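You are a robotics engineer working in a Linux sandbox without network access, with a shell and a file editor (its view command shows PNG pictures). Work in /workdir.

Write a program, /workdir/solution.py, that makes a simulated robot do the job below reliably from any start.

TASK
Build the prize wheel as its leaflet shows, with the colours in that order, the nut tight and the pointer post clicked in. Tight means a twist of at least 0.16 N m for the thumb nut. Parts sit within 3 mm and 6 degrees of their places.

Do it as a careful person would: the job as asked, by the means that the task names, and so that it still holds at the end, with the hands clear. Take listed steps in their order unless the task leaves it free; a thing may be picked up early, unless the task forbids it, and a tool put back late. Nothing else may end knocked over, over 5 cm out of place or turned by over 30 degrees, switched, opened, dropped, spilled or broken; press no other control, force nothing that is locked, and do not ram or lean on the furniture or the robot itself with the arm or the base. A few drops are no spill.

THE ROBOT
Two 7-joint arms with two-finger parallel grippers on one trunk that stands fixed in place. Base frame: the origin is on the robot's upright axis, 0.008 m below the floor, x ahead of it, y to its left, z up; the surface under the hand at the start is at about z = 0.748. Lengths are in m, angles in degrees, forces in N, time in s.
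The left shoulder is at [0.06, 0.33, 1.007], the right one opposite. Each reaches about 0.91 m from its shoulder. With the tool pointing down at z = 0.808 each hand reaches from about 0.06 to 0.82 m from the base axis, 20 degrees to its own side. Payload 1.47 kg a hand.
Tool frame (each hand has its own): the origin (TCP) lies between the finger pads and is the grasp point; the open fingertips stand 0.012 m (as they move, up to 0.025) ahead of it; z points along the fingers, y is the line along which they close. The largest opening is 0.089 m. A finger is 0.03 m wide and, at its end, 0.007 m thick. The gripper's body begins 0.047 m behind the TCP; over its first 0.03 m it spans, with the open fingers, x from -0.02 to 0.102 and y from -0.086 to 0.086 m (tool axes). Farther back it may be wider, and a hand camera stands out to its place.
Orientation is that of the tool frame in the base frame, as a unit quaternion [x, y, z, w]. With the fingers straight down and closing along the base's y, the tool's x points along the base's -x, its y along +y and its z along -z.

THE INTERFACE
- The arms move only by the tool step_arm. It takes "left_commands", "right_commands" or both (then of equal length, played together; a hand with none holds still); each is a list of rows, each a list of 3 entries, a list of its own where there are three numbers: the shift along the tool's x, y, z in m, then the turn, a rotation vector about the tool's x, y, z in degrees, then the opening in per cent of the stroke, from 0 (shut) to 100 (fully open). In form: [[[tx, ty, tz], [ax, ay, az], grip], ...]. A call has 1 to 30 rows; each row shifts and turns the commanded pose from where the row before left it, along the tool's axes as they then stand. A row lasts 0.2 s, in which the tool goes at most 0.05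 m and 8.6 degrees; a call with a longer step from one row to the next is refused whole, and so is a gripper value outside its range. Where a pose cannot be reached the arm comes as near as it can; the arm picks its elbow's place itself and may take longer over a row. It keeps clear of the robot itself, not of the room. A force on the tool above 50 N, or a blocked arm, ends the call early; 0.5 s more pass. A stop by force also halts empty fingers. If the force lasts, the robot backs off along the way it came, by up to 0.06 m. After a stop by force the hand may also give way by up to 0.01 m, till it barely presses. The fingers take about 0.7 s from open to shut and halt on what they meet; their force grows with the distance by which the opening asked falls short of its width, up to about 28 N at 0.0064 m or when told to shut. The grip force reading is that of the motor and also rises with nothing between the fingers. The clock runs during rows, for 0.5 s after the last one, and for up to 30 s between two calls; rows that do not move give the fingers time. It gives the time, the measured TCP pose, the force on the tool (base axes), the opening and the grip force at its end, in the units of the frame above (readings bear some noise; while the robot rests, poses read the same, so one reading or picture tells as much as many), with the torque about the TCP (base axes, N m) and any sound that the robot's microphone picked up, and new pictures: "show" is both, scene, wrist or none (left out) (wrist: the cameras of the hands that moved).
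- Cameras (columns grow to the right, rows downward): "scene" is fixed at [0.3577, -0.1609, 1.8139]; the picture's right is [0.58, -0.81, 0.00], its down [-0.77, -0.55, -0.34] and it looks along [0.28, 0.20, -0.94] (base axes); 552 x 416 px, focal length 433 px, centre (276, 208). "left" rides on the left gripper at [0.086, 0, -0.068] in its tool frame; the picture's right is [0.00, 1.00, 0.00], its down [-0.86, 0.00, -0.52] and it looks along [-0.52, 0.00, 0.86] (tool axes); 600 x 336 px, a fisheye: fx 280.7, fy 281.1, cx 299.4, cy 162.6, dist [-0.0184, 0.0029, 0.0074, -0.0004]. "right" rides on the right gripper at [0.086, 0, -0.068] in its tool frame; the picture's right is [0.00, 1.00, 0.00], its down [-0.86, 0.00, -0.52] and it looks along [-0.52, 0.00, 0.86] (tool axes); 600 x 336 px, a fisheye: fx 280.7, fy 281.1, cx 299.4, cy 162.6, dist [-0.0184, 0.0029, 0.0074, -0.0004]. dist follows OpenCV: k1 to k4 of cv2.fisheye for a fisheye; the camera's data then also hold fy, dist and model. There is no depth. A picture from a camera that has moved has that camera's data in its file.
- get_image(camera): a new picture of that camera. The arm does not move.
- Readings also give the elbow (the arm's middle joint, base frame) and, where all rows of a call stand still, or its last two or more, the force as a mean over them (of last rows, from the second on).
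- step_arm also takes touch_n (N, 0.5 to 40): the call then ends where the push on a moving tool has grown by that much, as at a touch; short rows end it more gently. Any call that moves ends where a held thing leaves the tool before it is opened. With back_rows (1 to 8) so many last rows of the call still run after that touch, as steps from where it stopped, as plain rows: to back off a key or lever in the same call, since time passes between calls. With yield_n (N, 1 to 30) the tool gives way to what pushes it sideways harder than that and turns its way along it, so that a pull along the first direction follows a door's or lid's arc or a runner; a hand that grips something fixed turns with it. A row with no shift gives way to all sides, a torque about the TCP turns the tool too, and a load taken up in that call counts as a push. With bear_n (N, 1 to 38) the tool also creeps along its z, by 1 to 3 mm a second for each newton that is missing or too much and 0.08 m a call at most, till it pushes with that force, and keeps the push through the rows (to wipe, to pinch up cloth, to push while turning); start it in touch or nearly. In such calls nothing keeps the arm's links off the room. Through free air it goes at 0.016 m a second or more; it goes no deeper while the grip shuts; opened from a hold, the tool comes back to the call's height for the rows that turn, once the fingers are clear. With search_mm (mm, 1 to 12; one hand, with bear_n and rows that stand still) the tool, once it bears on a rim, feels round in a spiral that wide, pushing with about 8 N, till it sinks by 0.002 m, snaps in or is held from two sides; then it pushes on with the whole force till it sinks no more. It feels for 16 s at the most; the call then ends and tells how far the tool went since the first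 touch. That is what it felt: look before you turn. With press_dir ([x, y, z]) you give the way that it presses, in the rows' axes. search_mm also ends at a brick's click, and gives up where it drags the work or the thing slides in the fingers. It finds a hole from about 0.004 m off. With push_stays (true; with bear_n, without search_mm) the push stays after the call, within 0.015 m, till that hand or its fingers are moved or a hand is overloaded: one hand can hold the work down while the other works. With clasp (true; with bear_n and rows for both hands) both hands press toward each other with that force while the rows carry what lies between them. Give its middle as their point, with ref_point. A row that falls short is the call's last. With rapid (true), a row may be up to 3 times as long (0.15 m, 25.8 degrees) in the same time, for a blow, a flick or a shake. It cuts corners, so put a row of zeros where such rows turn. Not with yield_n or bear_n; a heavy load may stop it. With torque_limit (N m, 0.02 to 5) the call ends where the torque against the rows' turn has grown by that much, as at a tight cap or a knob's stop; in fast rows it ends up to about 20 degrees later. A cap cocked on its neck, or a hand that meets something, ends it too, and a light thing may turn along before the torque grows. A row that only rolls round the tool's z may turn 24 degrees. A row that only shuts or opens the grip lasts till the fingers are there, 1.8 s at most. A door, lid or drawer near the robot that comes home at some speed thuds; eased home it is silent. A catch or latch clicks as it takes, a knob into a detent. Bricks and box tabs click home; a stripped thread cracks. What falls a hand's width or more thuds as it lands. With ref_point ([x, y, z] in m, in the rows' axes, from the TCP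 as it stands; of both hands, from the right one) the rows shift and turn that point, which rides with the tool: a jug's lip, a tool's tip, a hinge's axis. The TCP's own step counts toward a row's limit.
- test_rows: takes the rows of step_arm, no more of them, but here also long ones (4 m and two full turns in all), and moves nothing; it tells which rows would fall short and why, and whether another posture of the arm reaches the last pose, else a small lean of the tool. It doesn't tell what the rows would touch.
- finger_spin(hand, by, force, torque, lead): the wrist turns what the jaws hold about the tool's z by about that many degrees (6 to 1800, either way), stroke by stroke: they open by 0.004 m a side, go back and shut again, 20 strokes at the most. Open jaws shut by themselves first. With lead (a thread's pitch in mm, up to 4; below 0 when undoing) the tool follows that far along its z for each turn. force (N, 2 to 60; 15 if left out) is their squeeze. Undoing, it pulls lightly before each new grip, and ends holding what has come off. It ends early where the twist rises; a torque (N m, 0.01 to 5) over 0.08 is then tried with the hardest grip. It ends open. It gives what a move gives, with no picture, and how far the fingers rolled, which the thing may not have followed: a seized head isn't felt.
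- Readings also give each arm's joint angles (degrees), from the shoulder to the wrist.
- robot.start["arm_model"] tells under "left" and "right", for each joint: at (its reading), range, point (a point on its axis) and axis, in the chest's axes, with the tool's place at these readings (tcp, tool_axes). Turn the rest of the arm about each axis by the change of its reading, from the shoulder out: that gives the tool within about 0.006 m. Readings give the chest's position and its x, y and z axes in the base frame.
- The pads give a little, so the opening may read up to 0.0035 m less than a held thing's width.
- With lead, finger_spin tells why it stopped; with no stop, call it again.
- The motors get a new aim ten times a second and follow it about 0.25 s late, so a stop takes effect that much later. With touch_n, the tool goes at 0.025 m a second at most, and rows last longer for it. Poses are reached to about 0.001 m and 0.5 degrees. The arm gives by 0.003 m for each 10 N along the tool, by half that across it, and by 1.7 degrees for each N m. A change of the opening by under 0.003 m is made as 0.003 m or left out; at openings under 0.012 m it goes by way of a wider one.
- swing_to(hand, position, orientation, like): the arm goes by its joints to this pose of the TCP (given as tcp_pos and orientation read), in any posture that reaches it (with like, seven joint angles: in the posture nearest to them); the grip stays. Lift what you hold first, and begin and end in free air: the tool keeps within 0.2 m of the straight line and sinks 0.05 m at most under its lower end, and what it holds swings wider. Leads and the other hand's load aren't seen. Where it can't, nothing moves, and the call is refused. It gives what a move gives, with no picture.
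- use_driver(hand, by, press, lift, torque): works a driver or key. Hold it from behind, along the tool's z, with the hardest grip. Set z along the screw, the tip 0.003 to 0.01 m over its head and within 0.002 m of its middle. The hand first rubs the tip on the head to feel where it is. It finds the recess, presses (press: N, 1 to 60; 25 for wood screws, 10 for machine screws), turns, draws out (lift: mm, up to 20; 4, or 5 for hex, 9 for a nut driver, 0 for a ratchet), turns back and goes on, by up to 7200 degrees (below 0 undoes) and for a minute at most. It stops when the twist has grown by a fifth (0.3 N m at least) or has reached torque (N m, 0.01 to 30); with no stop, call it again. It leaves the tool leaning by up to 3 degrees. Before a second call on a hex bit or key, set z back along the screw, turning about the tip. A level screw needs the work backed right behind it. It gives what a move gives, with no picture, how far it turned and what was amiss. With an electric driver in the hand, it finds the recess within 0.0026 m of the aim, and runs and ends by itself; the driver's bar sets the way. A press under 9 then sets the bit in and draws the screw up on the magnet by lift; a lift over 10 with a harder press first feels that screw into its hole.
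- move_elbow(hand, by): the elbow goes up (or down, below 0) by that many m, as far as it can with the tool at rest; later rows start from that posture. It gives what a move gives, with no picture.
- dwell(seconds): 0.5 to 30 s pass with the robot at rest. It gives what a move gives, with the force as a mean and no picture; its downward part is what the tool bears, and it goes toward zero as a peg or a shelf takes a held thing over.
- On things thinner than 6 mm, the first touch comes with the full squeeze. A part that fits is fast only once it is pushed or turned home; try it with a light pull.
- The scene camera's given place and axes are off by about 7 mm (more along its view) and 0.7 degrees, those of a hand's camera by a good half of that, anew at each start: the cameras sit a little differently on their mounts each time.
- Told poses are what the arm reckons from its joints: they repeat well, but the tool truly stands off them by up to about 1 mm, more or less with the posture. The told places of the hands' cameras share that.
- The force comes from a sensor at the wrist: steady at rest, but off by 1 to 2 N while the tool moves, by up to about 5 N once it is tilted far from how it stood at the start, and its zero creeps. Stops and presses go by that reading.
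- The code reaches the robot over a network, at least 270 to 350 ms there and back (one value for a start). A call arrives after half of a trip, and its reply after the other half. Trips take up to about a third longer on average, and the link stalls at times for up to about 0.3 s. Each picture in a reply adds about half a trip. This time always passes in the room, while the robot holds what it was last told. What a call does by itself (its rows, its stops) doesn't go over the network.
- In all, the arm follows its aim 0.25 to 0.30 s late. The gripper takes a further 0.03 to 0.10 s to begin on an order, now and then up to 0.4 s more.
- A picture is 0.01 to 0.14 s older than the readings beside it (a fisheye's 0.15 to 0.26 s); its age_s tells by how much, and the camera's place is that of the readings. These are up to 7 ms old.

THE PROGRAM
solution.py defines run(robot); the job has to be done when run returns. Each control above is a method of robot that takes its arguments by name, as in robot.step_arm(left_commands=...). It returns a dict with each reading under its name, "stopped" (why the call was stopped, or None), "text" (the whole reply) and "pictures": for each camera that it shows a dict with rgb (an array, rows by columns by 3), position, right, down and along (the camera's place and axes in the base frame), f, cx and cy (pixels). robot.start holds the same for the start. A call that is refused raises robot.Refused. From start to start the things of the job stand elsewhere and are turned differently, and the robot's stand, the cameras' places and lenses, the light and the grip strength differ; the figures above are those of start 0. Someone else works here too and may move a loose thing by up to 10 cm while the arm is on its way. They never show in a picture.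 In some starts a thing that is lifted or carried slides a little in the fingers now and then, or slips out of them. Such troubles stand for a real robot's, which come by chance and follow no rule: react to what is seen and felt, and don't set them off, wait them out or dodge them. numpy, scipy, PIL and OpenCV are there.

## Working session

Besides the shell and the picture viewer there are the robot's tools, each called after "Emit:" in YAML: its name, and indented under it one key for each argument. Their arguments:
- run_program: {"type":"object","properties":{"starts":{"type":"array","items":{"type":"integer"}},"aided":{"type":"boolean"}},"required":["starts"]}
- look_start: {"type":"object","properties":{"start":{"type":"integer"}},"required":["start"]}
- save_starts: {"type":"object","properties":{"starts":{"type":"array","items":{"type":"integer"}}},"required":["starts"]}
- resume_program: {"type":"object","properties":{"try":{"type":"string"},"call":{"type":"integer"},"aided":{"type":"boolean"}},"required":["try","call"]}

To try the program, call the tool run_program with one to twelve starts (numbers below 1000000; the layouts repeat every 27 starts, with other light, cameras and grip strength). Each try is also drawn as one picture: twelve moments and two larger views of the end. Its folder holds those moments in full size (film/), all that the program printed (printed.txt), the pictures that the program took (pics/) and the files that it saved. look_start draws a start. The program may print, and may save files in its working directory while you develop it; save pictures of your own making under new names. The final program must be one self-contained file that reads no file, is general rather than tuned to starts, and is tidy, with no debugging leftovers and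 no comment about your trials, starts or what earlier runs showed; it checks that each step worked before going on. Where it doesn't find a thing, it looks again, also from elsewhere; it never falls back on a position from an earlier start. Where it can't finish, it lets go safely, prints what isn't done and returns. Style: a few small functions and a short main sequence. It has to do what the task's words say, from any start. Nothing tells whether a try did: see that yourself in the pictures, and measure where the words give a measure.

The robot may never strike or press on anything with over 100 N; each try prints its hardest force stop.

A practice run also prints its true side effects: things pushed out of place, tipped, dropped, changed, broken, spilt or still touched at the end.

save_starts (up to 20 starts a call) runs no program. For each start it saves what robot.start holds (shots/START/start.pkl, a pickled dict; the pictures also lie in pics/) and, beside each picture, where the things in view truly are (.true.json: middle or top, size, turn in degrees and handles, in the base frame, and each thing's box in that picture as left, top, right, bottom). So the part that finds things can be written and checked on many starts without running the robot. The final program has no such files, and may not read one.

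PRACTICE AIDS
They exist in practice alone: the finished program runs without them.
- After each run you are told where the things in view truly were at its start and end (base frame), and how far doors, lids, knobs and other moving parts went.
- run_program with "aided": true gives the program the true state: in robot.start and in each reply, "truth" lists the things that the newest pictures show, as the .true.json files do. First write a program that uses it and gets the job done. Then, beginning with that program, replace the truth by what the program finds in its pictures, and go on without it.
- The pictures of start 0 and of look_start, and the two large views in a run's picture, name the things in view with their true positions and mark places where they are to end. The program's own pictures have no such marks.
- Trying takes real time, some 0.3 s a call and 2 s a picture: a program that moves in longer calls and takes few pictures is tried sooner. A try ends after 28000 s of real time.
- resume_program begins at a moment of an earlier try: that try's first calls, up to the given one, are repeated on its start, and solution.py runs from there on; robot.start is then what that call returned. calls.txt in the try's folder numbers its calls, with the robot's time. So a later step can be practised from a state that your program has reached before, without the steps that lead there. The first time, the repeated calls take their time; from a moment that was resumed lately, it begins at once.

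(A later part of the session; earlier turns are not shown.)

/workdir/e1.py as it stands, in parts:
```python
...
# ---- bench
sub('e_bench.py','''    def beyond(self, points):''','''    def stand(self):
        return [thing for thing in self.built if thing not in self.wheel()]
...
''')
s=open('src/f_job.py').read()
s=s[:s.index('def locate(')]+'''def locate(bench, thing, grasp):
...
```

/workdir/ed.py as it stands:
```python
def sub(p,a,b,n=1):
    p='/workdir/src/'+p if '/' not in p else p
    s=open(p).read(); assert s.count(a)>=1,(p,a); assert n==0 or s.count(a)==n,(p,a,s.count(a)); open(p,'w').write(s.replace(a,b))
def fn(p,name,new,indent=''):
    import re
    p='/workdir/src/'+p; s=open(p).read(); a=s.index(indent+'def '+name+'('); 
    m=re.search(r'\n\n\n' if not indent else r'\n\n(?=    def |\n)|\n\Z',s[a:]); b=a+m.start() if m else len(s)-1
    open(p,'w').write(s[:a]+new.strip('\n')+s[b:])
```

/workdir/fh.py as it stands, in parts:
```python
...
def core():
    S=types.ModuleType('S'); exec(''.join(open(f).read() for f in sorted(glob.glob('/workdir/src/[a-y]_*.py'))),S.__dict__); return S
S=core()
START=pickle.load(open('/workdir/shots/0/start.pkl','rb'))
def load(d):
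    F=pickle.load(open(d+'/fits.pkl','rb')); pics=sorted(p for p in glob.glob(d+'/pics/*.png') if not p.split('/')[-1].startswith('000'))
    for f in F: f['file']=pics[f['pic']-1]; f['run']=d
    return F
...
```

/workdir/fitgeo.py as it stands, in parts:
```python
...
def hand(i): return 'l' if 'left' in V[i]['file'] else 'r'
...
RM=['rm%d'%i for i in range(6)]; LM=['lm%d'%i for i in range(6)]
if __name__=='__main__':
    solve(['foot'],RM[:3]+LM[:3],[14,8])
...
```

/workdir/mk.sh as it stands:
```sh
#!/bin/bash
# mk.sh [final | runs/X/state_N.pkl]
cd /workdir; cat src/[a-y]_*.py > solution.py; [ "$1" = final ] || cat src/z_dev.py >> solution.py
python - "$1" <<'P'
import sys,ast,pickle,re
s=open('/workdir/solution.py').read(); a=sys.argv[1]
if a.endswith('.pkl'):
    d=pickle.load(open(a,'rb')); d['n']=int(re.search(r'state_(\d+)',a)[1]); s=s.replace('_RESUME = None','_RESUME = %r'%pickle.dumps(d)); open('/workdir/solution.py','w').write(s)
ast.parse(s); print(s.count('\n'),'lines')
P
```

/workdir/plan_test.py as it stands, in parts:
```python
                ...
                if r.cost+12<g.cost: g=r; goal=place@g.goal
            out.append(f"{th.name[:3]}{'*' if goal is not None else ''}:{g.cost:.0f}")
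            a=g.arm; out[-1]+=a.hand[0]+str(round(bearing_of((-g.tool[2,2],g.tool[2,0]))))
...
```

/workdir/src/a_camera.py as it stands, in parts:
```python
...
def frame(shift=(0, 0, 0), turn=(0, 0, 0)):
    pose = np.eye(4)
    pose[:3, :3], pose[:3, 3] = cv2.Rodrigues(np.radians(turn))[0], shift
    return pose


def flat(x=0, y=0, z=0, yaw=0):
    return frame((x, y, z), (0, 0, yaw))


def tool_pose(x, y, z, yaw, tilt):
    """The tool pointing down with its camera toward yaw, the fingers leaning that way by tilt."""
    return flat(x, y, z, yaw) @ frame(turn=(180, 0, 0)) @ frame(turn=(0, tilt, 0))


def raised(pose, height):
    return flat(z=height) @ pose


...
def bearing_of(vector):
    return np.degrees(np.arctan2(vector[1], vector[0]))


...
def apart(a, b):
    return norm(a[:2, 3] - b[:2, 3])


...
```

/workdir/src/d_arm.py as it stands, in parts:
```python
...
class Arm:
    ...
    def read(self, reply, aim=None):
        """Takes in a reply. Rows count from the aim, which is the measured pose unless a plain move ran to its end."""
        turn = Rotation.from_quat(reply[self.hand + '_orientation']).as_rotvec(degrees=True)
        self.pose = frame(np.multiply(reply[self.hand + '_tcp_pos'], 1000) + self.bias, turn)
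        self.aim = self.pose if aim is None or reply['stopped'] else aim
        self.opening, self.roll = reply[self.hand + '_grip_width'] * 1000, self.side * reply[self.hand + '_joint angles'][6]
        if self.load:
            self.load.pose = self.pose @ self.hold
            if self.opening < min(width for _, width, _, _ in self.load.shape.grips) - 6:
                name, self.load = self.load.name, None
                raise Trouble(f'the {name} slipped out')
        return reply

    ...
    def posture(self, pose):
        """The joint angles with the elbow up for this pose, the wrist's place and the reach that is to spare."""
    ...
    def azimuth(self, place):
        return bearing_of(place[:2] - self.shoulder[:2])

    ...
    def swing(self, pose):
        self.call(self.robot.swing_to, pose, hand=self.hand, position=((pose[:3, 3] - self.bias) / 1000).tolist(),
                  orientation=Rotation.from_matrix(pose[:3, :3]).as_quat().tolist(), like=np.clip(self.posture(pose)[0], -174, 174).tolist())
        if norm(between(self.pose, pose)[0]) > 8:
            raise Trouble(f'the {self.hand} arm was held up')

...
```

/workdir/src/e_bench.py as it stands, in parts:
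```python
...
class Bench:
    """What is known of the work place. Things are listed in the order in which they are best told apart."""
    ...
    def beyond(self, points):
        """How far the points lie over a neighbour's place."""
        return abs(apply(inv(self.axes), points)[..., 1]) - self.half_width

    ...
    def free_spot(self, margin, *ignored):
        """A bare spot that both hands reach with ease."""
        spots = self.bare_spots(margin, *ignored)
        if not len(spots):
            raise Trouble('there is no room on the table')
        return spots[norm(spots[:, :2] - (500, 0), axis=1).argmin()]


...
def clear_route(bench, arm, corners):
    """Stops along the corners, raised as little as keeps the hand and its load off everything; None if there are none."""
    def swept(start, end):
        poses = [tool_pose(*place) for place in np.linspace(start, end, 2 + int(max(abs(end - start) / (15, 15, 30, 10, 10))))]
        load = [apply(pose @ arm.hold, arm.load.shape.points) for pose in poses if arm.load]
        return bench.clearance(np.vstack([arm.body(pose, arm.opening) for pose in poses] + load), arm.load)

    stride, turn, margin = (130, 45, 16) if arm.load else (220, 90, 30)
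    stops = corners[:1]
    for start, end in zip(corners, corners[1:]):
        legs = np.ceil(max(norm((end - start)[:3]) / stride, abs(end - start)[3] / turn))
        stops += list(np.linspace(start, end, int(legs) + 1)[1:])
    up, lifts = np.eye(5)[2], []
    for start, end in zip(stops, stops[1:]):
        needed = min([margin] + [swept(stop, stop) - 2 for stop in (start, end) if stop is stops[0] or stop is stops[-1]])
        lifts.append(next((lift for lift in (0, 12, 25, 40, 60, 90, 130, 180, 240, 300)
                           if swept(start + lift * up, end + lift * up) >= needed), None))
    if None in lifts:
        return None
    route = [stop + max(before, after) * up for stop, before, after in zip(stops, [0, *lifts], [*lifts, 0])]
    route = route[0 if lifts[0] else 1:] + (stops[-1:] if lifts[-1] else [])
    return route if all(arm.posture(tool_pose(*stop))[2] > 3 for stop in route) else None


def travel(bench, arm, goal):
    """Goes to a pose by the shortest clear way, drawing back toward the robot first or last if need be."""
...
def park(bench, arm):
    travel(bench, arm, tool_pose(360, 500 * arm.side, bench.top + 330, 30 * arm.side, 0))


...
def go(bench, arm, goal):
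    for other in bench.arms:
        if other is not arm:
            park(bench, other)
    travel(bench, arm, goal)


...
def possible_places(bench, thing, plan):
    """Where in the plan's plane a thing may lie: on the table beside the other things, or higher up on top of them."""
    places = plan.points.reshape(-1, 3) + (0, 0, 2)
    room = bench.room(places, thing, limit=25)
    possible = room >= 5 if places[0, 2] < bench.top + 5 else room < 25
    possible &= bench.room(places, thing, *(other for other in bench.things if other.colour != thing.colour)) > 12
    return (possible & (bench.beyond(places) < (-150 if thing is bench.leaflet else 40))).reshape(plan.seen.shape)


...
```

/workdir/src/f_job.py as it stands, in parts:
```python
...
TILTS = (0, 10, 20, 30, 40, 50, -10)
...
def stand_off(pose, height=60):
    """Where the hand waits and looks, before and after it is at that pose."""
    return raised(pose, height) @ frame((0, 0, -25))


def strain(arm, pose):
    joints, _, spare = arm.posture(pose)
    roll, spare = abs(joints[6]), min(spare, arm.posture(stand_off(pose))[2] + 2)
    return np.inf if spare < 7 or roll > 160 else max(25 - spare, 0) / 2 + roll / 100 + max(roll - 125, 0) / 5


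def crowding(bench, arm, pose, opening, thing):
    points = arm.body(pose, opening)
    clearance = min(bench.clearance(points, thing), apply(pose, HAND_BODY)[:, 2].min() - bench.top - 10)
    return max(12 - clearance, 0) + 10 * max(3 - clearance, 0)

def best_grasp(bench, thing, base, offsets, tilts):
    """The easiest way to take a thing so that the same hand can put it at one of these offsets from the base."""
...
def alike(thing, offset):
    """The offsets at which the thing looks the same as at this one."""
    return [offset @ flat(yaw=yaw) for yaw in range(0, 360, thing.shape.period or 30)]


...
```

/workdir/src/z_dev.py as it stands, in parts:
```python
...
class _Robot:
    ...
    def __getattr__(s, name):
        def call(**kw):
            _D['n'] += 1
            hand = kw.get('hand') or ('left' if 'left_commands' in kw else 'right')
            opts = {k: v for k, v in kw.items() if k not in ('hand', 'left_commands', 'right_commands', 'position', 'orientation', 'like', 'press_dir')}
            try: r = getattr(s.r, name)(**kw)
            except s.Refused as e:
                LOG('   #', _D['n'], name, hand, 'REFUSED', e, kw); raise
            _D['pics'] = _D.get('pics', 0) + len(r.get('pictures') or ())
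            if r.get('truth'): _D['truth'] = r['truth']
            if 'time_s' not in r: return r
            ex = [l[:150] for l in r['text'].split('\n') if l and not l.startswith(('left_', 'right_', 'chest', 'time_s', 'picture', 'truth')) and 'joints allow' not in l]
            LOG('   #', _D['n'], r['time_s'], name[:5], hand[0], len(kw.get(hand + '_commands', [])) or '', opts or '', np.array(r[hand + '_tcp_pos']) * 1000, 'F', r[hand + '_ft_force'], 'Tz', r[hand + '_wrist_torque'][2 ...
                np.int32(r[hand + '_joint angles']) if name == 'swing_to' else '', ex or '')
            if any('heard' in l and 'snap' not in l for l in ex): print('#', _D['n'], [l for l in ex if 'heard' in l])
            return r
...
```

```bash
cd /workdir && python - <<'E'
from ed import *
sub('e_bench.py',"""    return (possible & (bench.beyond(places) < (-150 if thing is bench.leaflet else 40))).reshape(plan.seen.shape)""",
"""    possible &= (bench.beyond(places) < -150) & (places[:, 0] > 550) if thing is bench.leaflet else bench.beyond(places) < 40
    return possible.reshape(plan.seen.shape)""")
fn('f_job.py','strain','''
def strain(arm, pose):
    """What speaks against a pose: a stretched arm, a wrist rolled far, a tool that leans out of the arm's plane."""
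    joints, _, spare = arm.posture(pose)
    roll, spare = abs(joints[6]), min(spare, arm.posture(stand_off(pose))[2] + 2)
    sideways = abs(pose[:3, 2] @ flat(yaw=arm.azimuth(pose[:3, 3]))[:3, 1])
    if spare < 4 or roll > 160:
        return np.inf
    return max(25 - spare, 0) / 2 + roll / 100 + max(roll - 125, 0) / 5 + 30 * max(sideways - 0.2, 0)
''')
sub('e_bench.py',"arm.posture(tool_pose(*stop))[2] > 3 for","arm.posture(tool_pose(*stop))[2] > 1 for")
E
cat > plan2.py <<'E'
import sys,glob,pickle,time,re,types
src=''.join(open(f).read() for f in sorted(glob.glob('src/[a-y]_*.py'))); exec(src)
np.set_printoptions(suppress=True,precision=1,linewidth=200)
class FR:
    class Refused(Exception): pass
    def __init__(s,st): s.start=st; s.st=dict(st); s.n=0; s.st['stopped']=None
    def swing_to(s,hand,position,orientation,like):
        s.n+=1; s.st[hand+'_tcp_pos']=position; s.st[hand+'_orientation']=orientation; s.st[hand+'_joint angles']=like; return dict(s.st)
ST=pickle.load(open('shots/0/start.pkl','rb'))
def states():
    d={}
    for r in sorted(glob.glob('runs/0*_start*')):
        p=sorted(glob.glob(r+'/state_*.pkl'))
        if p and int(r[5:8])>=15:
            S=pickle.load(open(p[0],'rb'))
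            if len(S['built'])==1 and 'hw' in S: d[int(re.search(r'start(\d+)',r)[1])%27]=S
    return dict(sorted(d.items()))
def mkbench(S,dz=0):
    b=Bench(FR(ST)); b.top,b.axes,b.half_width=S['top']+dz,S['axes'],S['hw']
    for t,p in zip(b.things,S['poses']): t.pose=raised(p,dz)
    return b
def plan(b):
    out=[]
    for a in b.arms[::-1]: park(b,a)
    F=b.foot
    jobs=[(b.bearing,flat(z=16),54),(b.disc,flat(z=26),44)]+[(w,flat(yaw=45*k)@flat(89,z=31),6) for k,w in enumerate(b.wedges)]+[(b.cover,flat(z=39),31),(b.nut,flat(z=57.5),12),(b.post,flat(125.7,z=8),15),(b.pointer,flat(125.7,z=64,yaw=180),13)]
    for th,off,entry in jobs:
      try:
        for i in range(3):
            g=best_grasp(b,th,F.pose,alike(th,off),[0] if th is b.nut else TILTS); goal=None
            if g.cost>35 and th is not b.post:
                place=flat(*b.free_spot(th.shape.radius+25,th)); r=best_grasp(b,th,place,[flat(yaw=y) for y in range(0,360,45)],TILTS)
                if r.cost+12<g.cost or apart(place,th.pose)>100: g=r; goal=place@g.goal
            a=g.arm
            if g.cost>22 or goal is not None: out.append(f"{th.name[:3]}{'*' if goal is not None else ''}:{g.cost:.0f}"+a.hand[0]+str(round(bearing_of((-g.tool[2,2],g.tool[2,0])))))
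            go(b,a,stand_off(th.pose@g.tool)); a.swing(th.pose@g.tool); a.robot.st[a.hand+'_grip_width']=g.width/1000; a.load,a.hold=th,inv(g.tool); a.swing(raised(a.pose,18))
            end=F.pose@g.goal if goal is None else goal
            if goal is not None: out.append(str(np.int32(a.posture(end@g.tool)[0])))
            travel(b,a,raised(end@g.tool,22+(entry if goal is None else 0))); a.swing(end@g.tool); a.load=None; a.robot.st[a.hand+'_grip_width']=.0888; a.swing(raised(a.pose,55)@frame((0,0,-25)))
            if goal is None: break
      except Exception as e: out.append(th.name+repr(e)); [setattr(a,"load",None) for a in b.arms]
    return out
if __name__=='__main__':
    for s,S in states().items():
        if len(sys.argv)>1 and str(s) not in sys.argv[1:]: continue
        for top in (730,750): print(s,top,*plan(mkbench(S,top-S['top'])),flush=True)
E
time python plan2.py
```

```text
0 730 red*:21l40 [ 47  30   0 138   0 -28 -16] gre*:12l-10 [ 42  24   0 120   0  42 -47] blu:22l20
0 750 red*:21l40 [ 47  26   0 139   0 -25 -16] gre*:12l-10 [ 42  21   0 120   0  44 -47] blu:22l20
1 730 red:29r10 gre*:3l0 [ 36  27   0 116   0  35  21] nut*:14l30 [ 43  27   0 133   0  -7  31] poi:25r30
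1 750 red*:3l0 [ 47  30   0 106   0  42  17] gre*:3l0 [ 36  25   0 116   0  38  21] nut*:14l30 [ 38  24   0 135   0  -9  10] poi:25r30
3 730 gre:30l30 blu:22l10 poi:27r30
3 750 red:23l10 gre:31l30 blu:24l10 poi:27r30
4 730 gre*:3l0 [ 36  31   0 109   0  38   6] blu:29r30 cov:28l40
4 750 gre:35r40 blu:28r30 cov:26l40
5 730 nut*:6l10 [ 41  22   0 130   0  17  12]
5 750 nut*:6l10 [ 41  19   0 130   0  20  12]
6 730 gre*:11l0 [ 39  25   0 120   0  34 -35] blu:27l20 poi*:25r20 [ 38  24   0 131   0   4  -6]
6 750 gre*:11l0 [ 39  22   0 120   0  36 -35] blu:27l30 poi*:25r20 [ 38  21   0 132   0   6  -6]
7 730 poi*:88r50 [ 68  31   0 145   0 -37  56]
7 750 poi*:76r50 [ 50  31   0 149   0 -51 -10]
8 730 nut*:6l10 [ 37  28   0 119   0  22   7]
8 750 nut*:6l10 [ 37  25   0 119   0  24   7]
9 730 red:24l10 gre:23l-10 blu:29l20 poi*:5r0 [ 42  29   0 114   0  36  -2] poi:24l20
9 750 red:26l10 gre:24l-10 blu:29l20 nut*:6l10 [ 38  23   0 123   0  23   8] poi*:6r0 [ 42  27   0 114   0  38  -2] poi:26l20
10 730 red*:16l30 [ 42  16   0 155   0 -20 -19]
10 750 red*:16l30 [ 42  11   0 156   0 -16 -19]
11 730 red:23l20 yel:23l-10 gre:22l10
11 750 red:23l20 yel:24l-10 gre:24l10
12 730 cov:33l50 poi*:69r50 [ 42  35   0 148   0 -53  14] poi:23l-10
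12 750 cov:32l50 poi*:67r50 [ 42  31   0 150   0 -51  14] poi:23l-10
13 730 red:24l20 blu:23l20 poi*:8r10 [ 41  25   0 125   0  19  -3] poi:27l20
13 750 red:24l20 blu:23l20 poi*:9r10 [ 41  22   0 125   0  22  -3] poi:28l20
17 730 gre:26l10 blu:23l20 nut*:7l10 [ 37  25   0 124   0  19   8]
17 750 gre:26l10 blu:23l20 nut*:7l10 [ 37  22   0 124   0  22   8]
18 730 red:27l20 yel:27l-10 poi*:38r40 [ 39  29   0 143   0 -32  -7]
18 750 red:27l20 yel:29l-10 poi*:38r40 [ 39  25   0 144   0 -29  -7]
19 730 yel:25l10 gre:31l20 blu:27l30 nut*:27l50 [ 40  38   0 141   0 -48  16]
19 750 yel:26l10 gre:30l20 blu:27l30 nut*:28l50 [ 40  33   0 142   0 -46  16]
22 730 gre:25l20 blu:32l20 poi*:194r50 [ 49  34   0 145   0 -46  39]
22 750 gre:25l20 blu:32l20 poi*:192r50 [ 49  29   0 146   0 -43  39]
real	1m43.950s
user	1m48.452s
sys	0m0.096s
```

```bash
cd /workdir && python - <<'E'
from ed import *
fn('f_job.py','strain','''
def strain(arm, pose):
    """What speaks against a pose: a stretched arm, a wrist rolled far, a tool that leans sideways on a wrist bent back."""
    joints, _, spare = arm.posture(pose)
    roll, spare = abs(joints[6]), min(spare, arm.posture(stand_off(pose))[2] + 2)
    sideways = abs(pose[:3, 2] @ flat(yaw=arm.azimuth(pose[:3, 3]))[:3, 1])
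    if spare < 4 or roll > 160:
        return np.inf
    return max(25 - spare, 0) / 2 + roll / 100 + max(roll - 125, 0) / 5 + sideways * max(15 - joints[5], 0)
''')
E
sed -i 's/for top in (730,750)/for top in (732,)/' plan2.py; python plan2.py | cut -c1-200; grep -c "> set_down" runs/02[01]*/log.txt | tr '\n' ' '
```

```text
0 732 red*:23l40 [ 67  38   0 108   0  40  96] gre*:12l-10 [ 42  23   0 120   0  42 -47] blu:22l20
1 732 red:30r10 gre:32l20 nut*:15l30 [ 49  31   0 118   0  24  81]
3 732 gre:23l30
4 732 gre:26r40 blu:30r30 cov:28l40
5 732 nut*:6l10 [ 41  21   0 130   0  18  12]
6 732 gre*:11l0 [ 39  24   0 120   0  34 -35] blu:27l30 poi*:25r20 [ 38  23   0 131   0   4  -6]
7 732 poi*:81r50 [ 75  36   0 120   0  30  94]
8 732 nut*:6l10 [ 37  28   0 119   0  22   7]
9 732 gre:23l-10 blu:25l20 poi*:5r0 [ 42  29   0 114   0  36  -2]
10 732 red*:16l30 [ 64  19   0 135   0  26  93]
11 732 yel:22l-10 gre:22l10
12 732 cov*:30l50 [ 59  38   0 117   0  22  89] poi*:62r50 [ 59  43   0 102   0  61 107]
13 732 red:22l20 blu:22l20 poi*:8r10 [ 41  24   0 125   0  19  -3]
17 732 gre:26l10 blu:23l20 nut*:7l10 [ 37  25   0 124   0  20   8]
18 732 red:23l20 yel:27l-10 poi*:38r40 [ 58  37   0 109   0  44 100]
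19 732 yel:24l20 gre:26l20 blu:28l30 nut*:29l40 [ 54  38   0 108   0  40  96]
22 732 blu:27l20 poi*:189r50 [ 56  51   0  86   0  77 114]
runs/020_start10/log.txt:0 runs/020_start12/log.txt:1 runs/020_start3/log.txt:0 runs/020_start9/log.txt:3 runs/021_start10/log.txt:0 runs/021_start11/log.txt:1 runs/021_start13/log.txt:1 runs/021_start16/log.txt:0 runs/021_start17/log.txt:1 runs/021_start18/log.txt:1 runs/021_start19/log.txt:1 runs/021_start22/log.txt:1 
```

```bash
cd /workdir && python - <<'E'
from ed import *
sub('f_job.py',"a tool that leans sideways on a wrist bent back.","a tool that leans far out of the arm's plane.")
sub('f_job.py',"sideways * max(15 - joints[5], 0)","30 * max(sideways - 0.35, 0)")
E
python plan2.py | cut -c1-200; ./mk.sh
```

```text
0 732 red*:21l40 [ 47  30   0 138   0 -28 -16] gre*:12l-10 [ 42  23   0 120   0  42 -47] blu:22l20
1 732 red:30r10 gre:32l20 nut*:14l30 [ 43  27   0 133   0  -7  31]
3 732 gre:26l30
4 732 gre:30r40 blu:29r30 cov:27l40
5 732 nut*:6l10 [ 41  21   0 130   0  18  12]
6 732 gre*:11l0 [ 39  24   0 120   0  34 -35] blu:26l30 poi*:25r20 [ 38  23   0 131   0   4  -6]
7 732 poi*:80r50 [ 68  31   0 146   0 -37  56]
8 732 nut*:6l10 [ 37  28   0 119   0  22   7]
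9 732 gre:23l-10 blu:25l20 poi*:5r0 [ 42  29   0 114   0  36  -2]
10 732 red*:16l30 [ 59  15   0 152   0 -10  48]
11 732 red:22l20 yel:23l-10 gre:22l10
12 732 cov:31l50 poi*:64r50 [ 42  35   0 148   0 -53  14] poi:23l-10
13 732 red:22l20 blu:22l20 poi*:8r10 [ 41  24   0 125   0  19  -3] poi:23l20
17 732 gre:26l10 blu:23l20 nut*:7l10 [ 37  25   0 124   0  20   8]
18 732 red:23l20 yel:27l-10 poi*:37r40 [ 39  29   0 143   0 -32  -7]
19 732 yel:24l20 gre:26l20 blu:27l30 nut*:27l40 [ 33  31   0 139   0 -29 -14]
22 732 blu:27l20 poi*:188r50 [ 49  33   0 145   0 -45  39]
1240 lines
```

Emit:
run_program:
  starts: [16,20,21,23,24,26,2,14,15,25]
  aided: true

```text
start 16: the program ran to its end; ended at 1206 s after 510 calls; force stops 0; side effects: none; picture: runs/022_start16/film.png
truly, at the start (base frame, m): spindle foot middle [0.682, 0.06, 0.774], turned -88.0 degrees; thrust bearing middle [0.784, 0.169, 0.744], turned 91.0 degrees; ribbed disc middle [0.545, -0.173, 0.753], turned 170.0 degrees; red prize wedge middle [0.687, 0.29, 0.752], turned 92.0 degrees; yellow prize wedge middle [0.541, 0.361, 0.752], turned -97.0 degrees; blue prize wedge middle [0.485, 0.094, 0.752], turned 58.0 degrees; green prize wedge middle [0.65, 0.504, 0.752], turned 54.0 degrees; red prize wedge middle [0.693, 0.203, 0.752], turned -84.0 degrees; yellow prize wedge middle [0.543, 0.463, 0.752], turned -176.0 degrees; blue prize wedge middle [0.728, 0.378, 0.752], turned -81.0 degrees; green prize wedge middle [0.569, 0.24, 0.752], turned 93.0 degrees; hub cover middle [0.779, 0.256, 0.748], turned 103.0 degrees; red pointer middle [0.884, -0.193, 0.747], turned -158.0 degrees; thumb nut middle [0.491, 0.187, 0.747], turned -55.0 degrees; pointer post middle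 [0.791, -0.046, 0.778], turned -88.0 degrees; blue plug middle [0.377, 0.635, 0.745], turned -178.0 degrees
truly, at the end (base frame, m): spindle foot middle [0.681, 0.06, 0.774], turned -88.0 degrees; ribbed disc middle [0.651, 0.059, 0.779], turned -178.0 degrees; red prize wedge middle [0.591, 0.056, 0.783], turned 92.0 degrees; yellow prize wedge middle [0.692, 0.104, 0.783], turned -43.0 degrees; blue prize wedge middle [0.649, 0.12, 0.783], turned 2.0 degrees; green prize wedge middle [0.696, 0.017, 0.783], turned -133.0 degrees; red prize wedge middle [0.711, 0.061, 0.783], turned -88.0 degrees; yellow prize wedge middle [0.61, 0.014, 0.783], turned 138.0 degrees; blue prize wedge middle [0.653, -0.002, 0.783], turned -178.0 degrees; green prize wedge middle [0.606, 0.1, 0.783], turned 47.0 degrees; hub cover middle [0.651, 0.059, 0.787], turned 100.0 degrees; red pointer middle [0.884, -0.193, 0.747], turned -158.0 degrees; thumb nut middle [0.651, 0.059, 0.805], turned 95.0 degrees; pointer post middle [0.778, 0.064, 0.783], turned -88.0 degrees; blue plug middle [0.377, 0.635, 0.745], turned -178.0 degrees; red plug middle [0.464, 0.643, 0.746], turned -178.0 degrees
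# 165 Mishap: the blue wedge slipped out
# 348 Mishap: the post does not go on
# 350 Mishap: a part is stuck
# 362 Mishap: the fingers missed the post
# 391 Mishap: the fingers missed the post
# 440 Mishap: the post could not be taken
# 472 Mishap: the fingers missed the post
# 502 Mishap: the fingers missed the post
# 502 Not done: the post could not be put in place. Still loose: post, pointer.
calls 510 cpu 93

start 20: the program ran to its end; ended at 1197 s after 494 calls; force stops 0; side effects: none; picture: runs/022_start20/film.png
truly, at the start (base frame, m): spindle foot middle [0.622, 0.056, 0.768], turned -88.0 degrees; thrust bearing middle [0.719, 0.216, 0.738], turned 107.0 degrees; ribbed disc middle [0.538, -0.198, 0.746], turned -16.0 degrees; red prize wedge middle [0.63, 0.286, 0.745], turned 92.0 degrees; yellow prize wedge middle [0.325, 0.311, 0.745], turned -175.0 degrees; blue prize wedge middle [0.821, 0.39, 0.745], turned -91.0 degrees; green prize wedge middle [0.663, 0.452, 0.745], turned 99.0 degrees; red prize wedge middle [0.613, 0.19, 0.745], turned -91.0 degrees; yellow prize wedge middle [0.464, 0.423, 0.745], turned -143.0 degrees; blue prize wedge middle [0.629, 0.366, 0.745], turned -88.0 degrees; green prize wedge middle [0.451, 0.27, 0.745], turned 94.0 degrees; hub cover middle [0.438, 0.162, 0.742], turned 26.0 degrees; red pointer middle [0.81, -0.297, 0.741], turned 12.0 degrees; thumb nut middle [0.458, 0.061, 0.741], turned -93.0 degrees; pointer post middle [0.73, -0.051, 0.771], turned -88.0 degrees
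truly, at the end (base frame, m): spindle foot middle [0.622, 0.056, 0.768], turned -89.0 degrees; ribbed disc middle [0.592, 0.055, 0.772], turned 2.0 degrees; red prize wedge middle [0.532, 0.053, 0.776], turned 92.0 degrees; yellow prize wedge middle [0.633, 0.099, 0.776], turned -43.0 degrees; blue prize wedge middle [0.594, -0.007, 0.776], turned -179.0 degrees; green prize wedge middle [0.637, 0.013, 0.776], turned -133.0 degrees; red prize wedge middle [0.653, 0.056, 0.776], turned -88.0 degrees; yellow prize wedge middle [0.55, 0.01, 0.776], turned 137.0 degrees; blue prize wedge middle [0.59, 0.116, 0.776], turned 1.0 degrees; green prize wedge middle [0.547, 0.096, 0.776], turned 47.0 degrees; hub cover middle [0.592, 0.055, 0.781], turned 28.0 degrees; red pointer middle [0.81, -0.297, 0.741], turned 12.0 degrees; thumb nut middle [0.591, 0.055, 0.799], turned 29.0 degrees; pointer post middle [0.718, 0.058, 0.776], turned -89.0 degrees; blue plug middle [0.325, 0.635, 0.739], turned -178.0 degrees; red plug middle [0.413, 0.642, 0.739], turned -178.0 degrees
# 346 Mishap: the fingers met something above the pointer
# 369 Mishap: the fingers met something above the pointer
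# 392 Mishap: the fingers met something above the pointer
# 415 Mishap: the fingers met something above the pointer
# 438 Mishap: the fingers met something above the pointer
# 461 Mishap: the fingers met something above the pointer
# 485 Mishap: the fingers missed the pointer
# 485 Not done: the pointer could not be put in place. Still loose: pointer.
calls 494 cpu 120

start 21: the program ran to its end; ended at 913 s after 374 calls; force stops 0; side effects: none; picture: runs/022_start21/film.png
truly, at the start (base frame, m): spindle foot middle [0.705, -0.079, 0.782], turned -94.0 degrees; thrust bearing middle [0.821, 0.014, 0.752], turned 86.0 degrees; ribbed disc middle [0.516, -0.311, 0.761], turned -33.0 degrees; red prize wedge middle [0.758, 0.334, 0.76], turned 176.0 degrees; yellow prize wedge middle [0.635, 0.239, 0.76], turned -90.0 degrees; blue prize wedge middle [0.448, -0.045, 0.76], turned 67.0 degrees; green prize wedge middle [0.416, 0.12, 0.76], turned -93.0 degrees; red prize wedge middle [0.716, 0.12, 0.76], turned 178.0 degrees; yellow prize wedge middle [0.599, 0.35, 0.76], turned -6.0 degrees; blue prize wedge middle [0.733, 0.215, 0.76], turned -95.0 degrees; green prize wedge middle [0.595, 0.129, 0.76], turned 61.0 degrees; hub cover middle [0.807, 0.123, 0.756], turned -174.0 degrees; red pointer middle [0.765, -0.352, 0.755], turned -36.0 degrees; thumb nut middle [0.859, 0.213, 0.755], turned 69.0 degrees; pointer post middle [0.802, -0.196, 0.786], turned -94.0 degrees; blue plug middle [0.463, 0.525, 0.753], turned 176.0 degrees
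truly, at the end (base frame, m): spindle foot middle [0.705, -0.079, 0.782], turned -94.0 degrees; ribbed disc middle [0.674, -0.076, 0.787], turned -1.0 degrees; red prize wedge middle [0.613, -0.076, 0.791], turned 89.0 degrees; yellow prize wedge middle [0.717, -0.035, 0.791], turned -46.0 degrees; blue prize wedge middle [0.675, -0.016, 0.791], turned -1.0 degrees; green prize wedge middle [0.716, -0.12, 0.791], turned -136.0 degrees; red prize wedge middle [0.734, -0.078, 0.791], turned -91.0 degrees; yellow prize wedge middle [0.631, -0.118, 0.791], turned 134.0 degrees; blue prize wedge middle [0.673, -0.137, 0.791], turned 179.0 degrees; green prize wedge middle [0.632, -0.033, 0.791], turned 44.0 degrees; hub cover middle [0.675, -0.076, 0.795], turned -175.0 degrees; red pointer middle [0.78, -0.084, 0.82], turned -93.0 degrees; thumb nut middle [0.674, -0.077, 0.813], turned -150.0 degrees; pointer post middle [0.801, -0.085, 0.79], turned -94.0 degrees; blue plug middle [0.463, 0.525, 0.753], turned 176.0 degrees; yellow plug middle [0.511, 0.59, 0.754], turned 176.0 degrees
calls 374 cpu 70

start 23: the program ran to its end; ended at 947 s after 377 calls; force stops 0; side effects: none; picture: runs/022_start23/film.png
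truly, at the start (base frame, m): spindle foot middle [0.537, -0.043, 0.765], turned -91.0 degrees; thrust bearing middle [0.695, 0.06, 0.735], turned 5.0 degrees; ribbed disc middle [0.531, -0.294, 0.744], turned 5.0 degrees; red prize wedge middle [0.66, 0.144, 0.743], turned 79.0 degrees; yellow prize wedge middle [0.421, 0.136, 0.743], turned -146.0 degrees; blue prize wedge middle [0.549, 0.129, 0.743], turned -87.0 degrees; green prize wedge middle [0.667, 0.356, 0.743], turned 155.0 degrees; red prize wedge middle [0.845, 0.31, 0.743], turned 131.0 degrees; yellow prize wedge middle [0.559, 0.394, 0.743], turned 177.0 degrees; blue prize wedge middle [0.716, 0.249, 0.743], turned -89.0 degrees; green prize wedge middle [0.402, 0.274, 0.743], turned 179.0 degrees; hub cover middle [0.763, 0.083, 0.739], turned 84.0 degrees; red pointer middle [0.72, -0.368, 0.738], turned -86.0 degrees; thumb nut middle [0.796, 0.219, 0.738], turned -15.0 degrees; pointer post middle [0.748, -0.171, 0.769], turned -91.0 degrees; lane divider middle [0.611, -0.469, 0.762], turned -91.0 degrees
truly, at the end (base frame, m): spindle foot middle [0.537, -0.043, 0.765], turned -91.0 degrees; ribbed disc middle [0.507, -0.043, 0.77], turned -1.0 degrees; red prize wedge middle [0.568, -0.044, 0.774], turned -91.0 degrees; yellow prize wedge middle [0.552, -0.001, 0.774], turned -46.0 degrees; blue prize wedge middle [0.509, 0.018, 0.774], turned -1.0 degrees; green prize wedge middle [0.55, -0.086, 0.774], turned -136.0 degrees; red prize wedge middle [0.446, -0.041, 0.774], turned 89.0 degrees; yellow prize wedge middle [0.463, -0.085, 0.774], turned 134.0 degrees; blue prize wedge middle [0.506, -0.103, 0.774], turned 179.0 degrees; green prize wedge middle [0.465, 0.001, 0.774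], turned 44.0 degrees; hub cover middle [0.507, -0.042, 0.778], turned 83.0 degrees; red pointer middle [0.614, -0.045, 0.803], turned -91.0 degrees; thumb nut middle [0.507, -0.042, 0.796], turned 87.0 degrees; pointer post middle [0.634, -0.045, 0.773], turned -91.0 degrees; blue plug middle [0.38, 0.535, 0.736], turned 179.0 degrees; red plug middle [0.468, 0.538, 0.737], turned 179.0 degrees
calls 377 cpu 73

start 24: the program ran to its end; ended at 965 s after 400 calls; force stops 0; side effects: none; picture: runs/022_start24/film.png
truly, at the start (base frame, m): spindle foot middle [0.644, -0.112, 0.785], turned -93.0 degrees; thrust bearing middle [0.63, 0.02, 0.755], turned 80.0 degrees; ribbed disc middle [0.592, -0.327, 0.763], turned -100.0 degrees; red prize wedge middle [0.667, 0.105, 0.762], turned 78.0 degrees; yellow prize wedge middle [0.825, 0.23, 0.762], turned -166.0 degrees; blue prize wedge middle [0.455, -0.073, 0.762], turned 81.0 degrees; green prize wedge middle [0.639, 0.293, 0.762], turned 102.0 degrees; red prize wedge middle [0.506, 0.037, 0.762], turned -105.0 degrees; yellow prize wedge middle [0.444, 0.204, 0.762], turned -82.0 degrees; blue prize wedge middle [0.675, 0.197, 0.762], turned -93.0 degrees; green prize wedge middle [0.57, 0.155, 0.762], turned -5.0 degrees; hub cover middle [0.738, 0.01, 0.759], turned 7.0 degrees; red pointer middle [0.895, -0.359, 0.758], turned -5.0 degrees; thumb nut middle [0.413, 0.074, 0.758], turned -29.0 degrees; pointer post middle [0.743, -0.228, 0.788], turned -93.0 degrees; blue plug middle [0.393, 0.488, 0.756], turned 177.0 degrees
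truly, at the end (base frame, m): spindle foot middle [0.644, -0.112, 0.785], turned -93.0 degrees; ribbed disc middle [0.613, -0.111, 0.789], turned -92.0 degrees; red prize wedge middle [0.553, -0.108, 0.793], turned 88.0 degrees; yellow prize wedge middle [0.568, -0.152, 0.793], turned 133.0 degrees; blue prize wedge middle [0.616, -0.05, 0.793], turned -3.0 degrees; green prize wedge middle [0.655, -0.156, 0.793], turned -138.0 degrees; red prize wedge middle [0.674, -0.113, 0.793], turned -93.0 degrees; yellow prize wedge middle [0.658, -0.069, 0.793], turned -47.0 degrees; blue prize wedge middle [0.61, -0.172, 0.793], turned 177.0 degrees; green prize wedge middle [0.572, -0.067, 0.793], turned 43.0 degrees; hub cover middle [0.614, -0.111, 0.798], turned 5.0 degrees; red pointer middle [0.719, -0.116, 0.822], turned -93.0 degrees; thumb nut middle [0.613, -0.111, 0.816], turned 106.0 degrees; pointer post middle [0.74, -0.117, 0.792], turned -93.0 degrees; blue plug middle [0.393, 0.488, 0.756], turned 177.0 degrees; yellow plug middle [0.441, 0.554, 0.757], turned 177.0 degrees
# 329 Mishap: the fingers missed the pointer
calls 400 cpu 86

start 26: the program ran to its end; ended at 996 s after 391 calls; force stops 0; side effects: none; picture: runs/022_start26/film.png
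truly, at the start (base frame, m): spindle foot middle [0.636, -0.053, 0.778], turned -87.0 degrees; thrust bearing middle [0.475, -0.039, 0.748], turned -74.0 degrees; ribbed disc middle [0.564, -0.281, 0.757], turned 79.0 degrees; red prize wedge middle [0.639, 0.177, 0.756], turned 93.0 degrees; yellow prize wedge middle [0.526, 0.24, 0.756], turned -88.0 degrees; blue prize wedge middle [0.458, 0.127, 0.756], turned -170.0 degrees; green prize wedge middle [0.661, 0.364, 0.756], turned -6.0 degrees; red prize wedge middle [0.642, 0.087, 0.756], turned -96.0 degrees; yellow prize wedge middle [0.516, 0.331, 0.756], turned 93.0 degrees; blue prize wedge middle [0.635, 0.257, 0.756], turned -87.0 degrees; green prize wedge middle [0.378, 0.322, 0.756], turned -136.0 degrees; hub cover middle [0.787, 0.268, 0.752], turned -21.0 degrees; red pointer middle [0.782, -0.352, 0.751], turned -148.0 degrees; thumb nut middle [0.741, 0.107, 0.751], turned -118.0 degrees; pointer post middle [0.746, -0.157, 0.782], turned -87.0 degrees; red plug middle [0.412, 0.527, 0.75], turned -177.0 degrees
truly, at the end (base frame, m): spindle foot middle [0.636, -0.053, 0.778], turned -87.0 degrees; ribbed disc middle [0.606, -0.055, 0.783], turned 93.0 degrees; red prize wedge middle [0.545, -0.058, 0.787], turned 93.0 degrees; yellow prize wedge middle [0.648, -0.01, 0.787], turned -42.0 degrees; blue prize wedge middle [0.603, 0.005, 0.787], turned 3.0 degrees; green prize wedge middle [0.651, -0.096, 0.787], turned -133.0 degrees; red prize wedge middle [0.667, -0.052, 0.787], turned -88.0 degrees; yellow prize wedge middle [0.565, -0.1, 0.787], turned 138.0 degrees; blue prize wedge middle [0.608, -0.116, 0.787], turned -177.0 degrees; green prize wedge middle [0.561, -0.014, 0.787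], turned 48.0 degrees; hub cover middle [0.605, -0.055, 0.791], turned -25.0 degrees; red pointer middle [0.712, -0.049, 0.815], turned -87.0 degrees; thumb nut middle [0.606, -0.054, 0.809], turned 73.0 degrees; pointer post middle [0.733, -0.048, 0.786], turned -87.0 degrees; blue plug middle [0.325, 0.518, 0.749], turned -177.0 degrees; red plug middle [0.412, 0.527, 0.75], turned -177.0 degrees
# 183 Mishap: the red wedge slipped out
calls 391 cpu 85

start 2: the program ran to its end; ended at 1067 s after 455 calls; force stops 0; side effects: none; picture: runs/022_start2/film.png
truly, at the start (base frame, m): spindle foot middle [0.662, -0.101, 0.782], turned -92.0 degrees; thrust bearing middle [0.771, 0.002, 0.752], turned 87.0 degrees; ribbed disc middle [0.515, -0.326, 0.761], turned 104.0 degrees; red prize wedge middle [0.674, 0.18, 0.76], turned -77.0 degrees; yellow prize wedge middle [0.459, -0.083, 0.76], turned -73.0 degrees; blue prize wedge middle [0.519, 0.082, 0.76], turned -105.0 degrees; green prize wedge middle [0.694, 0.342, 0.76], turned 166.0 degrees; red prize wedge middle [0.64, 0.078, 0.76], turned -97.0 degrees; yellow prize wedge middle [0.399, 0.209, 0.76], turned -145.0 degrees; blue prize wedge middle [0.891, 0.237, 0.76], turned -18.0 degrees; green prize wedge middle [0.563, 0.184, 0.76], turned -9.0 degrees; hub cover middle [0.786, 0.067, 0.756], turned 89.0 degrees; red pointer middle [0.748, -0.393, 0.755], turned 74.0 degrees; thumb nut middle [0.607, 0.296, 0.755], turned 160.0 degrees; pointer post middle [0.762, -0.215, 0.786], turned -92.0 degrees; yellow plug middle [0.453, 0.564, 0.754], turned 178.0 degrees
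truly, at the end (base frame, m): spindle foot middle [0.662, -0.1, 0.782], turned -92.0 degrees; ribbed disc middle [0.632, -0.1, 0.787], turned 133.0 degrees; red prize wedge middle [0.571, -0.098, 0.791], turned 88.0 degrees; yellow prize wedge middle [0.676, -0.058, 0.791], turned -47.0 degrees; blue prize wedge middle [0.634, -0.04, 0.791], turned -2.0 degrees; green prize wedge middle [0.673, -0.144, 0.791], turned -137.0 degrees; red prize wedge middle [0.693, -0.102, 0.791], turned -91.0 degrees; yellow prize wedge middle [0.587, -0.142, 0.791], turned 133.0 degrees; blue prize wedge middle [0.63, -0.16, 0.791], turned 178.0 degrees; green prize wedge middle [0.59, -0.056, 0.791], turned 43.0 degrees; hub cover middle [0.631, -0.099, 0.795], turned 87.0 degrees; red pointer middle [0.738, -0.103, 0.82], turned -92.0 degrees; thumb nut middle [0.631, -0.099, 0.813], turned -62.0 degrees; pointer post middle [0.758, -0.105, 0.79], turned -92.0 degrees; blue plug middle [0.406, 0.497, 0.753], turned 178.0 degrees; yellow plug middle [0.453, 0.564, 0.754], turned 178.0 degrees
# 206 Mishap: the fingers missed the yellow wedge
calls 455 cpu 86

start 14: the program ran to its end; ended at 933 s after 382 calls; force stops 0; side effects: none; picture: runs/022_start14/film.png
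truly, at the start (base frame, m): spindle foot middle [0.676, -0.152, 0.77], turned -96.0 degrees; thrust bearing middle [0.794, -0.037, 0.74], turned -131.0 degrees; ribbed disc middle [0.562, -0.378, 0.749], turned -125.0 degrees; red prize wedge middle [0.368, 0.06, 0.748], turned -27.0 degrees; yellow prize wedge middle [0.495, 0.113, 0.748], turned -81.0 degrees; blue prize wedge middle [0.468, -0.111, 0.748], turned -110.0 degrees; green prize wedge middle [0.755, 0.288, 0.748], turned 151.0 degrees; red prize wedge middle [0.705, 0.031, 0.748], turned -87.0 degrees; yellow prize wedge middle [0.554, 0.216, 0.748], turned -96.0 degrees; blue prize wedge middle [0.69, 0.177, 0.748], turned -84.0 degrees; green prize wedge middle [0.597, 0.066, 0.748], turned 89.0 degrees; hub cover middle [0.855, 0.177, 0.744], turned -162.0 degrees; red pointer middle [0.757, -0.418, 0.743], turned -19.0 degrees; thumb nut middle [0.806, 0.105, 0.743], turned -32.0 degrees; pointer post middle [0.767, -0.273, 0.774], turned -96.0 degrees
truly, at the end (base frame, m): spindle foot middle [0.675, -0.152, 0.77], turned -96.0 degrees; ribbed disc middle [0.646, -0.149, 0.775], turned -96.0 degrees; red prize wedge middle [0.585, -0.142, 0.779], turned 84.0 degrees; yellow prize wedge middle [0.693, -0.11, 0.779], turned -51.0 degrees; blue prize wedge middle [0.652, -0.088, 0.779], turned -6.0 degrees; green prize wedge middle [0.684, -0.196, 0.779], turned -141.0 degrees; red prize wedge middle [0.707, -0.155, 0.779], turned -96.0 degrees; yellow prize wedge middle [0.598, -0.187, 0.779], turned 129.0 degrees; blue prize wedge middle [0.639, -0.21, 0.779], turned 173.0 degrees; green prize wedge middle [0.607, -0.101, 0.779], turned 39.0 degrees; hub cover middle [0.645, -0.149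, 0.783], turned -167.0 degrees; red pointer middle [0.751, -0.161, 0.807], turned -97.0 degrees; thumb nut middle [0.645, -0.149, 0.801], turned 95.0 degrees; pointer post middle [0.771, -0.163, 0.778], turned -96.0 degrees; blue plug middle [0.462, 0.462, 0.741], turned 174.0 degrees; yellow plug middle [0.513, 0.525, 0.742], turned 174.0 degrees
calls 382 cpu 74

start 15: the program ran to its end; ended at 1121 s after 479 calls; force stops 0; side effects: none; picture: runs/022_start15/film.png
truly, at the start (base frame, m): spindle foot middle [0.615, -0.085, 0.765], turned -91.0 degrees; thrust bearing middle [0.734, 0.164, 0.735], turned 124.0 degrees; ribbed disc middle [0.522, -0.313, 0.744], turned 105.0 degrees; red prize wedge middle [0.309, 0.153, 0.743], turned -101.0 degrees; yellow prize wedge middle [0.53, 0.244, 0.743], turned -103.0 degrees; blue prize wedge middle [0.482, 0.058, 0.743], turned -84.0 degrees; green prize wedge middle [0.631, 0.356, 0.743], turned 165.0 degrees; red prize wedge middle [0.602, 0.054, 0.743], turned -90.0 degrees; yellow prize wedge middle [0.485, 0.375, 0.743], turned 27.0 degrees; blue prize wedge middle [0.641, 0.189, 0.743], turned -104.0 degrees; green prize wedge middle [0.517, 0.146, 0.743], turned 89.0 degrees; hub cover middle [0.361, 0.053, 0.739], turned -17.0 degrees; red pointer middle [0.706, -0.342, 0.738], turned 167.0 degrees; thumb nut middle [0.86, 0.269, 0.738], turned 25.0 degrees; pointer post middle [0.718, -0.196, 0.769], turned -91.0 degrees; red plug middle [0.427, 0.508, 0.737], turned 179.0 degrees
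truly, at the end (base frame, m): spindle foot middle [0.614, -0.085, 0.765], turned -91.0 degrees; ribbed disc middle [0.584, -0.085, 0.77], turned 90.0 degrees; red prize wedge middle [0.523, -0.086, 0.774], turned 90.0 degrees; yellow prize wedge middle [0.627, -0.042, 0.774], turned -45.0 degrees; blue prize wedge middle [0.583, -0.024, 0.774], turned 0.0 degrees; green prize wedge middle [0.627, -0.128, 0.774], turned -135.0 degrees; red prize wedge middle [0.645, -0.085, 0.774], turned -90.0 degrees; yellow prize wedge middle [0.54, -0.129, 0.774], turned 135.0 degrees; blue prize wedge middle [0.584, -0.146, 0.774], turned 180.0 degrees; green prize wedge middle [0.541, -0.042, 0.774], turned 45.0 degrees; hub cover middle [0.584, -0.085, 0.778], turned -17.0 degrees; red pointer middle [0.691, -0.086, 0.802], turned -91.0 degrees; thumb nut middle [0.584, -0.085, 0.796], turned 116.0 degrees; pointer post middle [0.711, -0.086, 0.773], turned -91.0 degrees; blue plug middle [0.339, 0.504, 0.736], turned 179.0 degrees; red plug middle [0.427, 0.508, 0.737], turned 179.0 degrees
# 81 Mishap: the bearing slipped out
Mishap: the bearing does not go on
# 143 Mishap: the fingers missed the disc
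# 275 Mishap: the yellow wedge slipped out
# 336 Mishap: the green wedge slipped out
calls 479 cpu 105

start 25: the program ran to its end; ended at 1028 s after 409 calls; force stops 0; side effects: none; picture: runs/022_start25/film.png
truly, at the start (base frame, m): spindle foot middle [0.63, -0.162, 0.776], turned -91.0 degrees; thrust bearing middle [0.749, 0.161, 0.746], turned -10.0 degrees; ribbed disc middle [0.488, -0.377, 0.754], turned -12.0 degrees; red prize wedge middle [0.65, 0.068, 0.753], turned 89.0 degrees; yellow prize wedge middle [0.541, 0.145, 0.753], turned -88.0 degrees; blue prize wedge middle [0.398, -0.156, 0.753], turned -23.0 degrees; green prize wedge middle [0.709, 0.294, 0.753], turned -118.0 degrees; red prize wedge middle [0.667, -0.023, 0.753], turned -102.0 degrees; yellow prize wedge middle [0.417, 0.23, 0.753], turned -131.0 degrees; blue prize wedge middle [0.657, 0.185, 0.753], turned -102.0 degrees; green prize wedge middle [0.391, 0.015, 0.753], turned 139.0 degrees; hub cover middle [0.739, 0.07, 0.75], turned 84.0 degrees; red pointer middle [0.651, -0.356, 0.749], turned 13.0 degrees; thumb nut middle [0.869, 0.132, 0.749], turned -13.0 degrees; pointer post middle [0.732, -0.274, 0.779], turned -91.0 degrees; red plug middle [0.45, 0.434, 0.747], turned 179.0 degrees
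truly, at the end (base frame, m): spindle foot middle [0.63, -0.162, 0.776], turned -91.0 degrees; ribbed disc middle [0.6, -0.161, 0.78], turned -1.0 degrees; red prize wedge middle [0.54, -0.16, 0.784], turned 89.0 degrees; yellow prize wedge middle [0.644, -0.119, 0.784], turned -46.0 degrees; blue prize wedge middle [0.601, -0.101, 0.784], turned -1.0 degrees; green prize wedge middle [0.643, -0.205, 0.784], turned -136.0 degrees; red prize wedge middle [0.661, -0.162, 0.784], turned -91.0 degrees; yellow prize wedge middle [0.557, -0.204, 0.784], turned 134.0 degrees; blue prize wedge middle [0.6, -0.222, 0.784], turned 179.0 degrees; green prize wedge middle [0.557, -0.117, 0.784], turned 44.0 degrees; hub cover middle [0.6, -0.161, 0.789], turned 83.0 degrees; red pointer middle [0.706, -0.163, 0.813], turned -91.0 degrees; thumb nut middle [0.6, -0.161, 0.807], turned 125.0 degrees; pointer post middle [0.727, -0.164, 0.783], turned -91.0 degrees; yellow plug middle [0.407, 0.498, 0.748], turned 179.0 degrees; blue plug middle [0.362, 0.431, 0.747], turned 179.0 degrees
# 192 Mishap: the red wedge slipped out
calls 409 cpu 85
```

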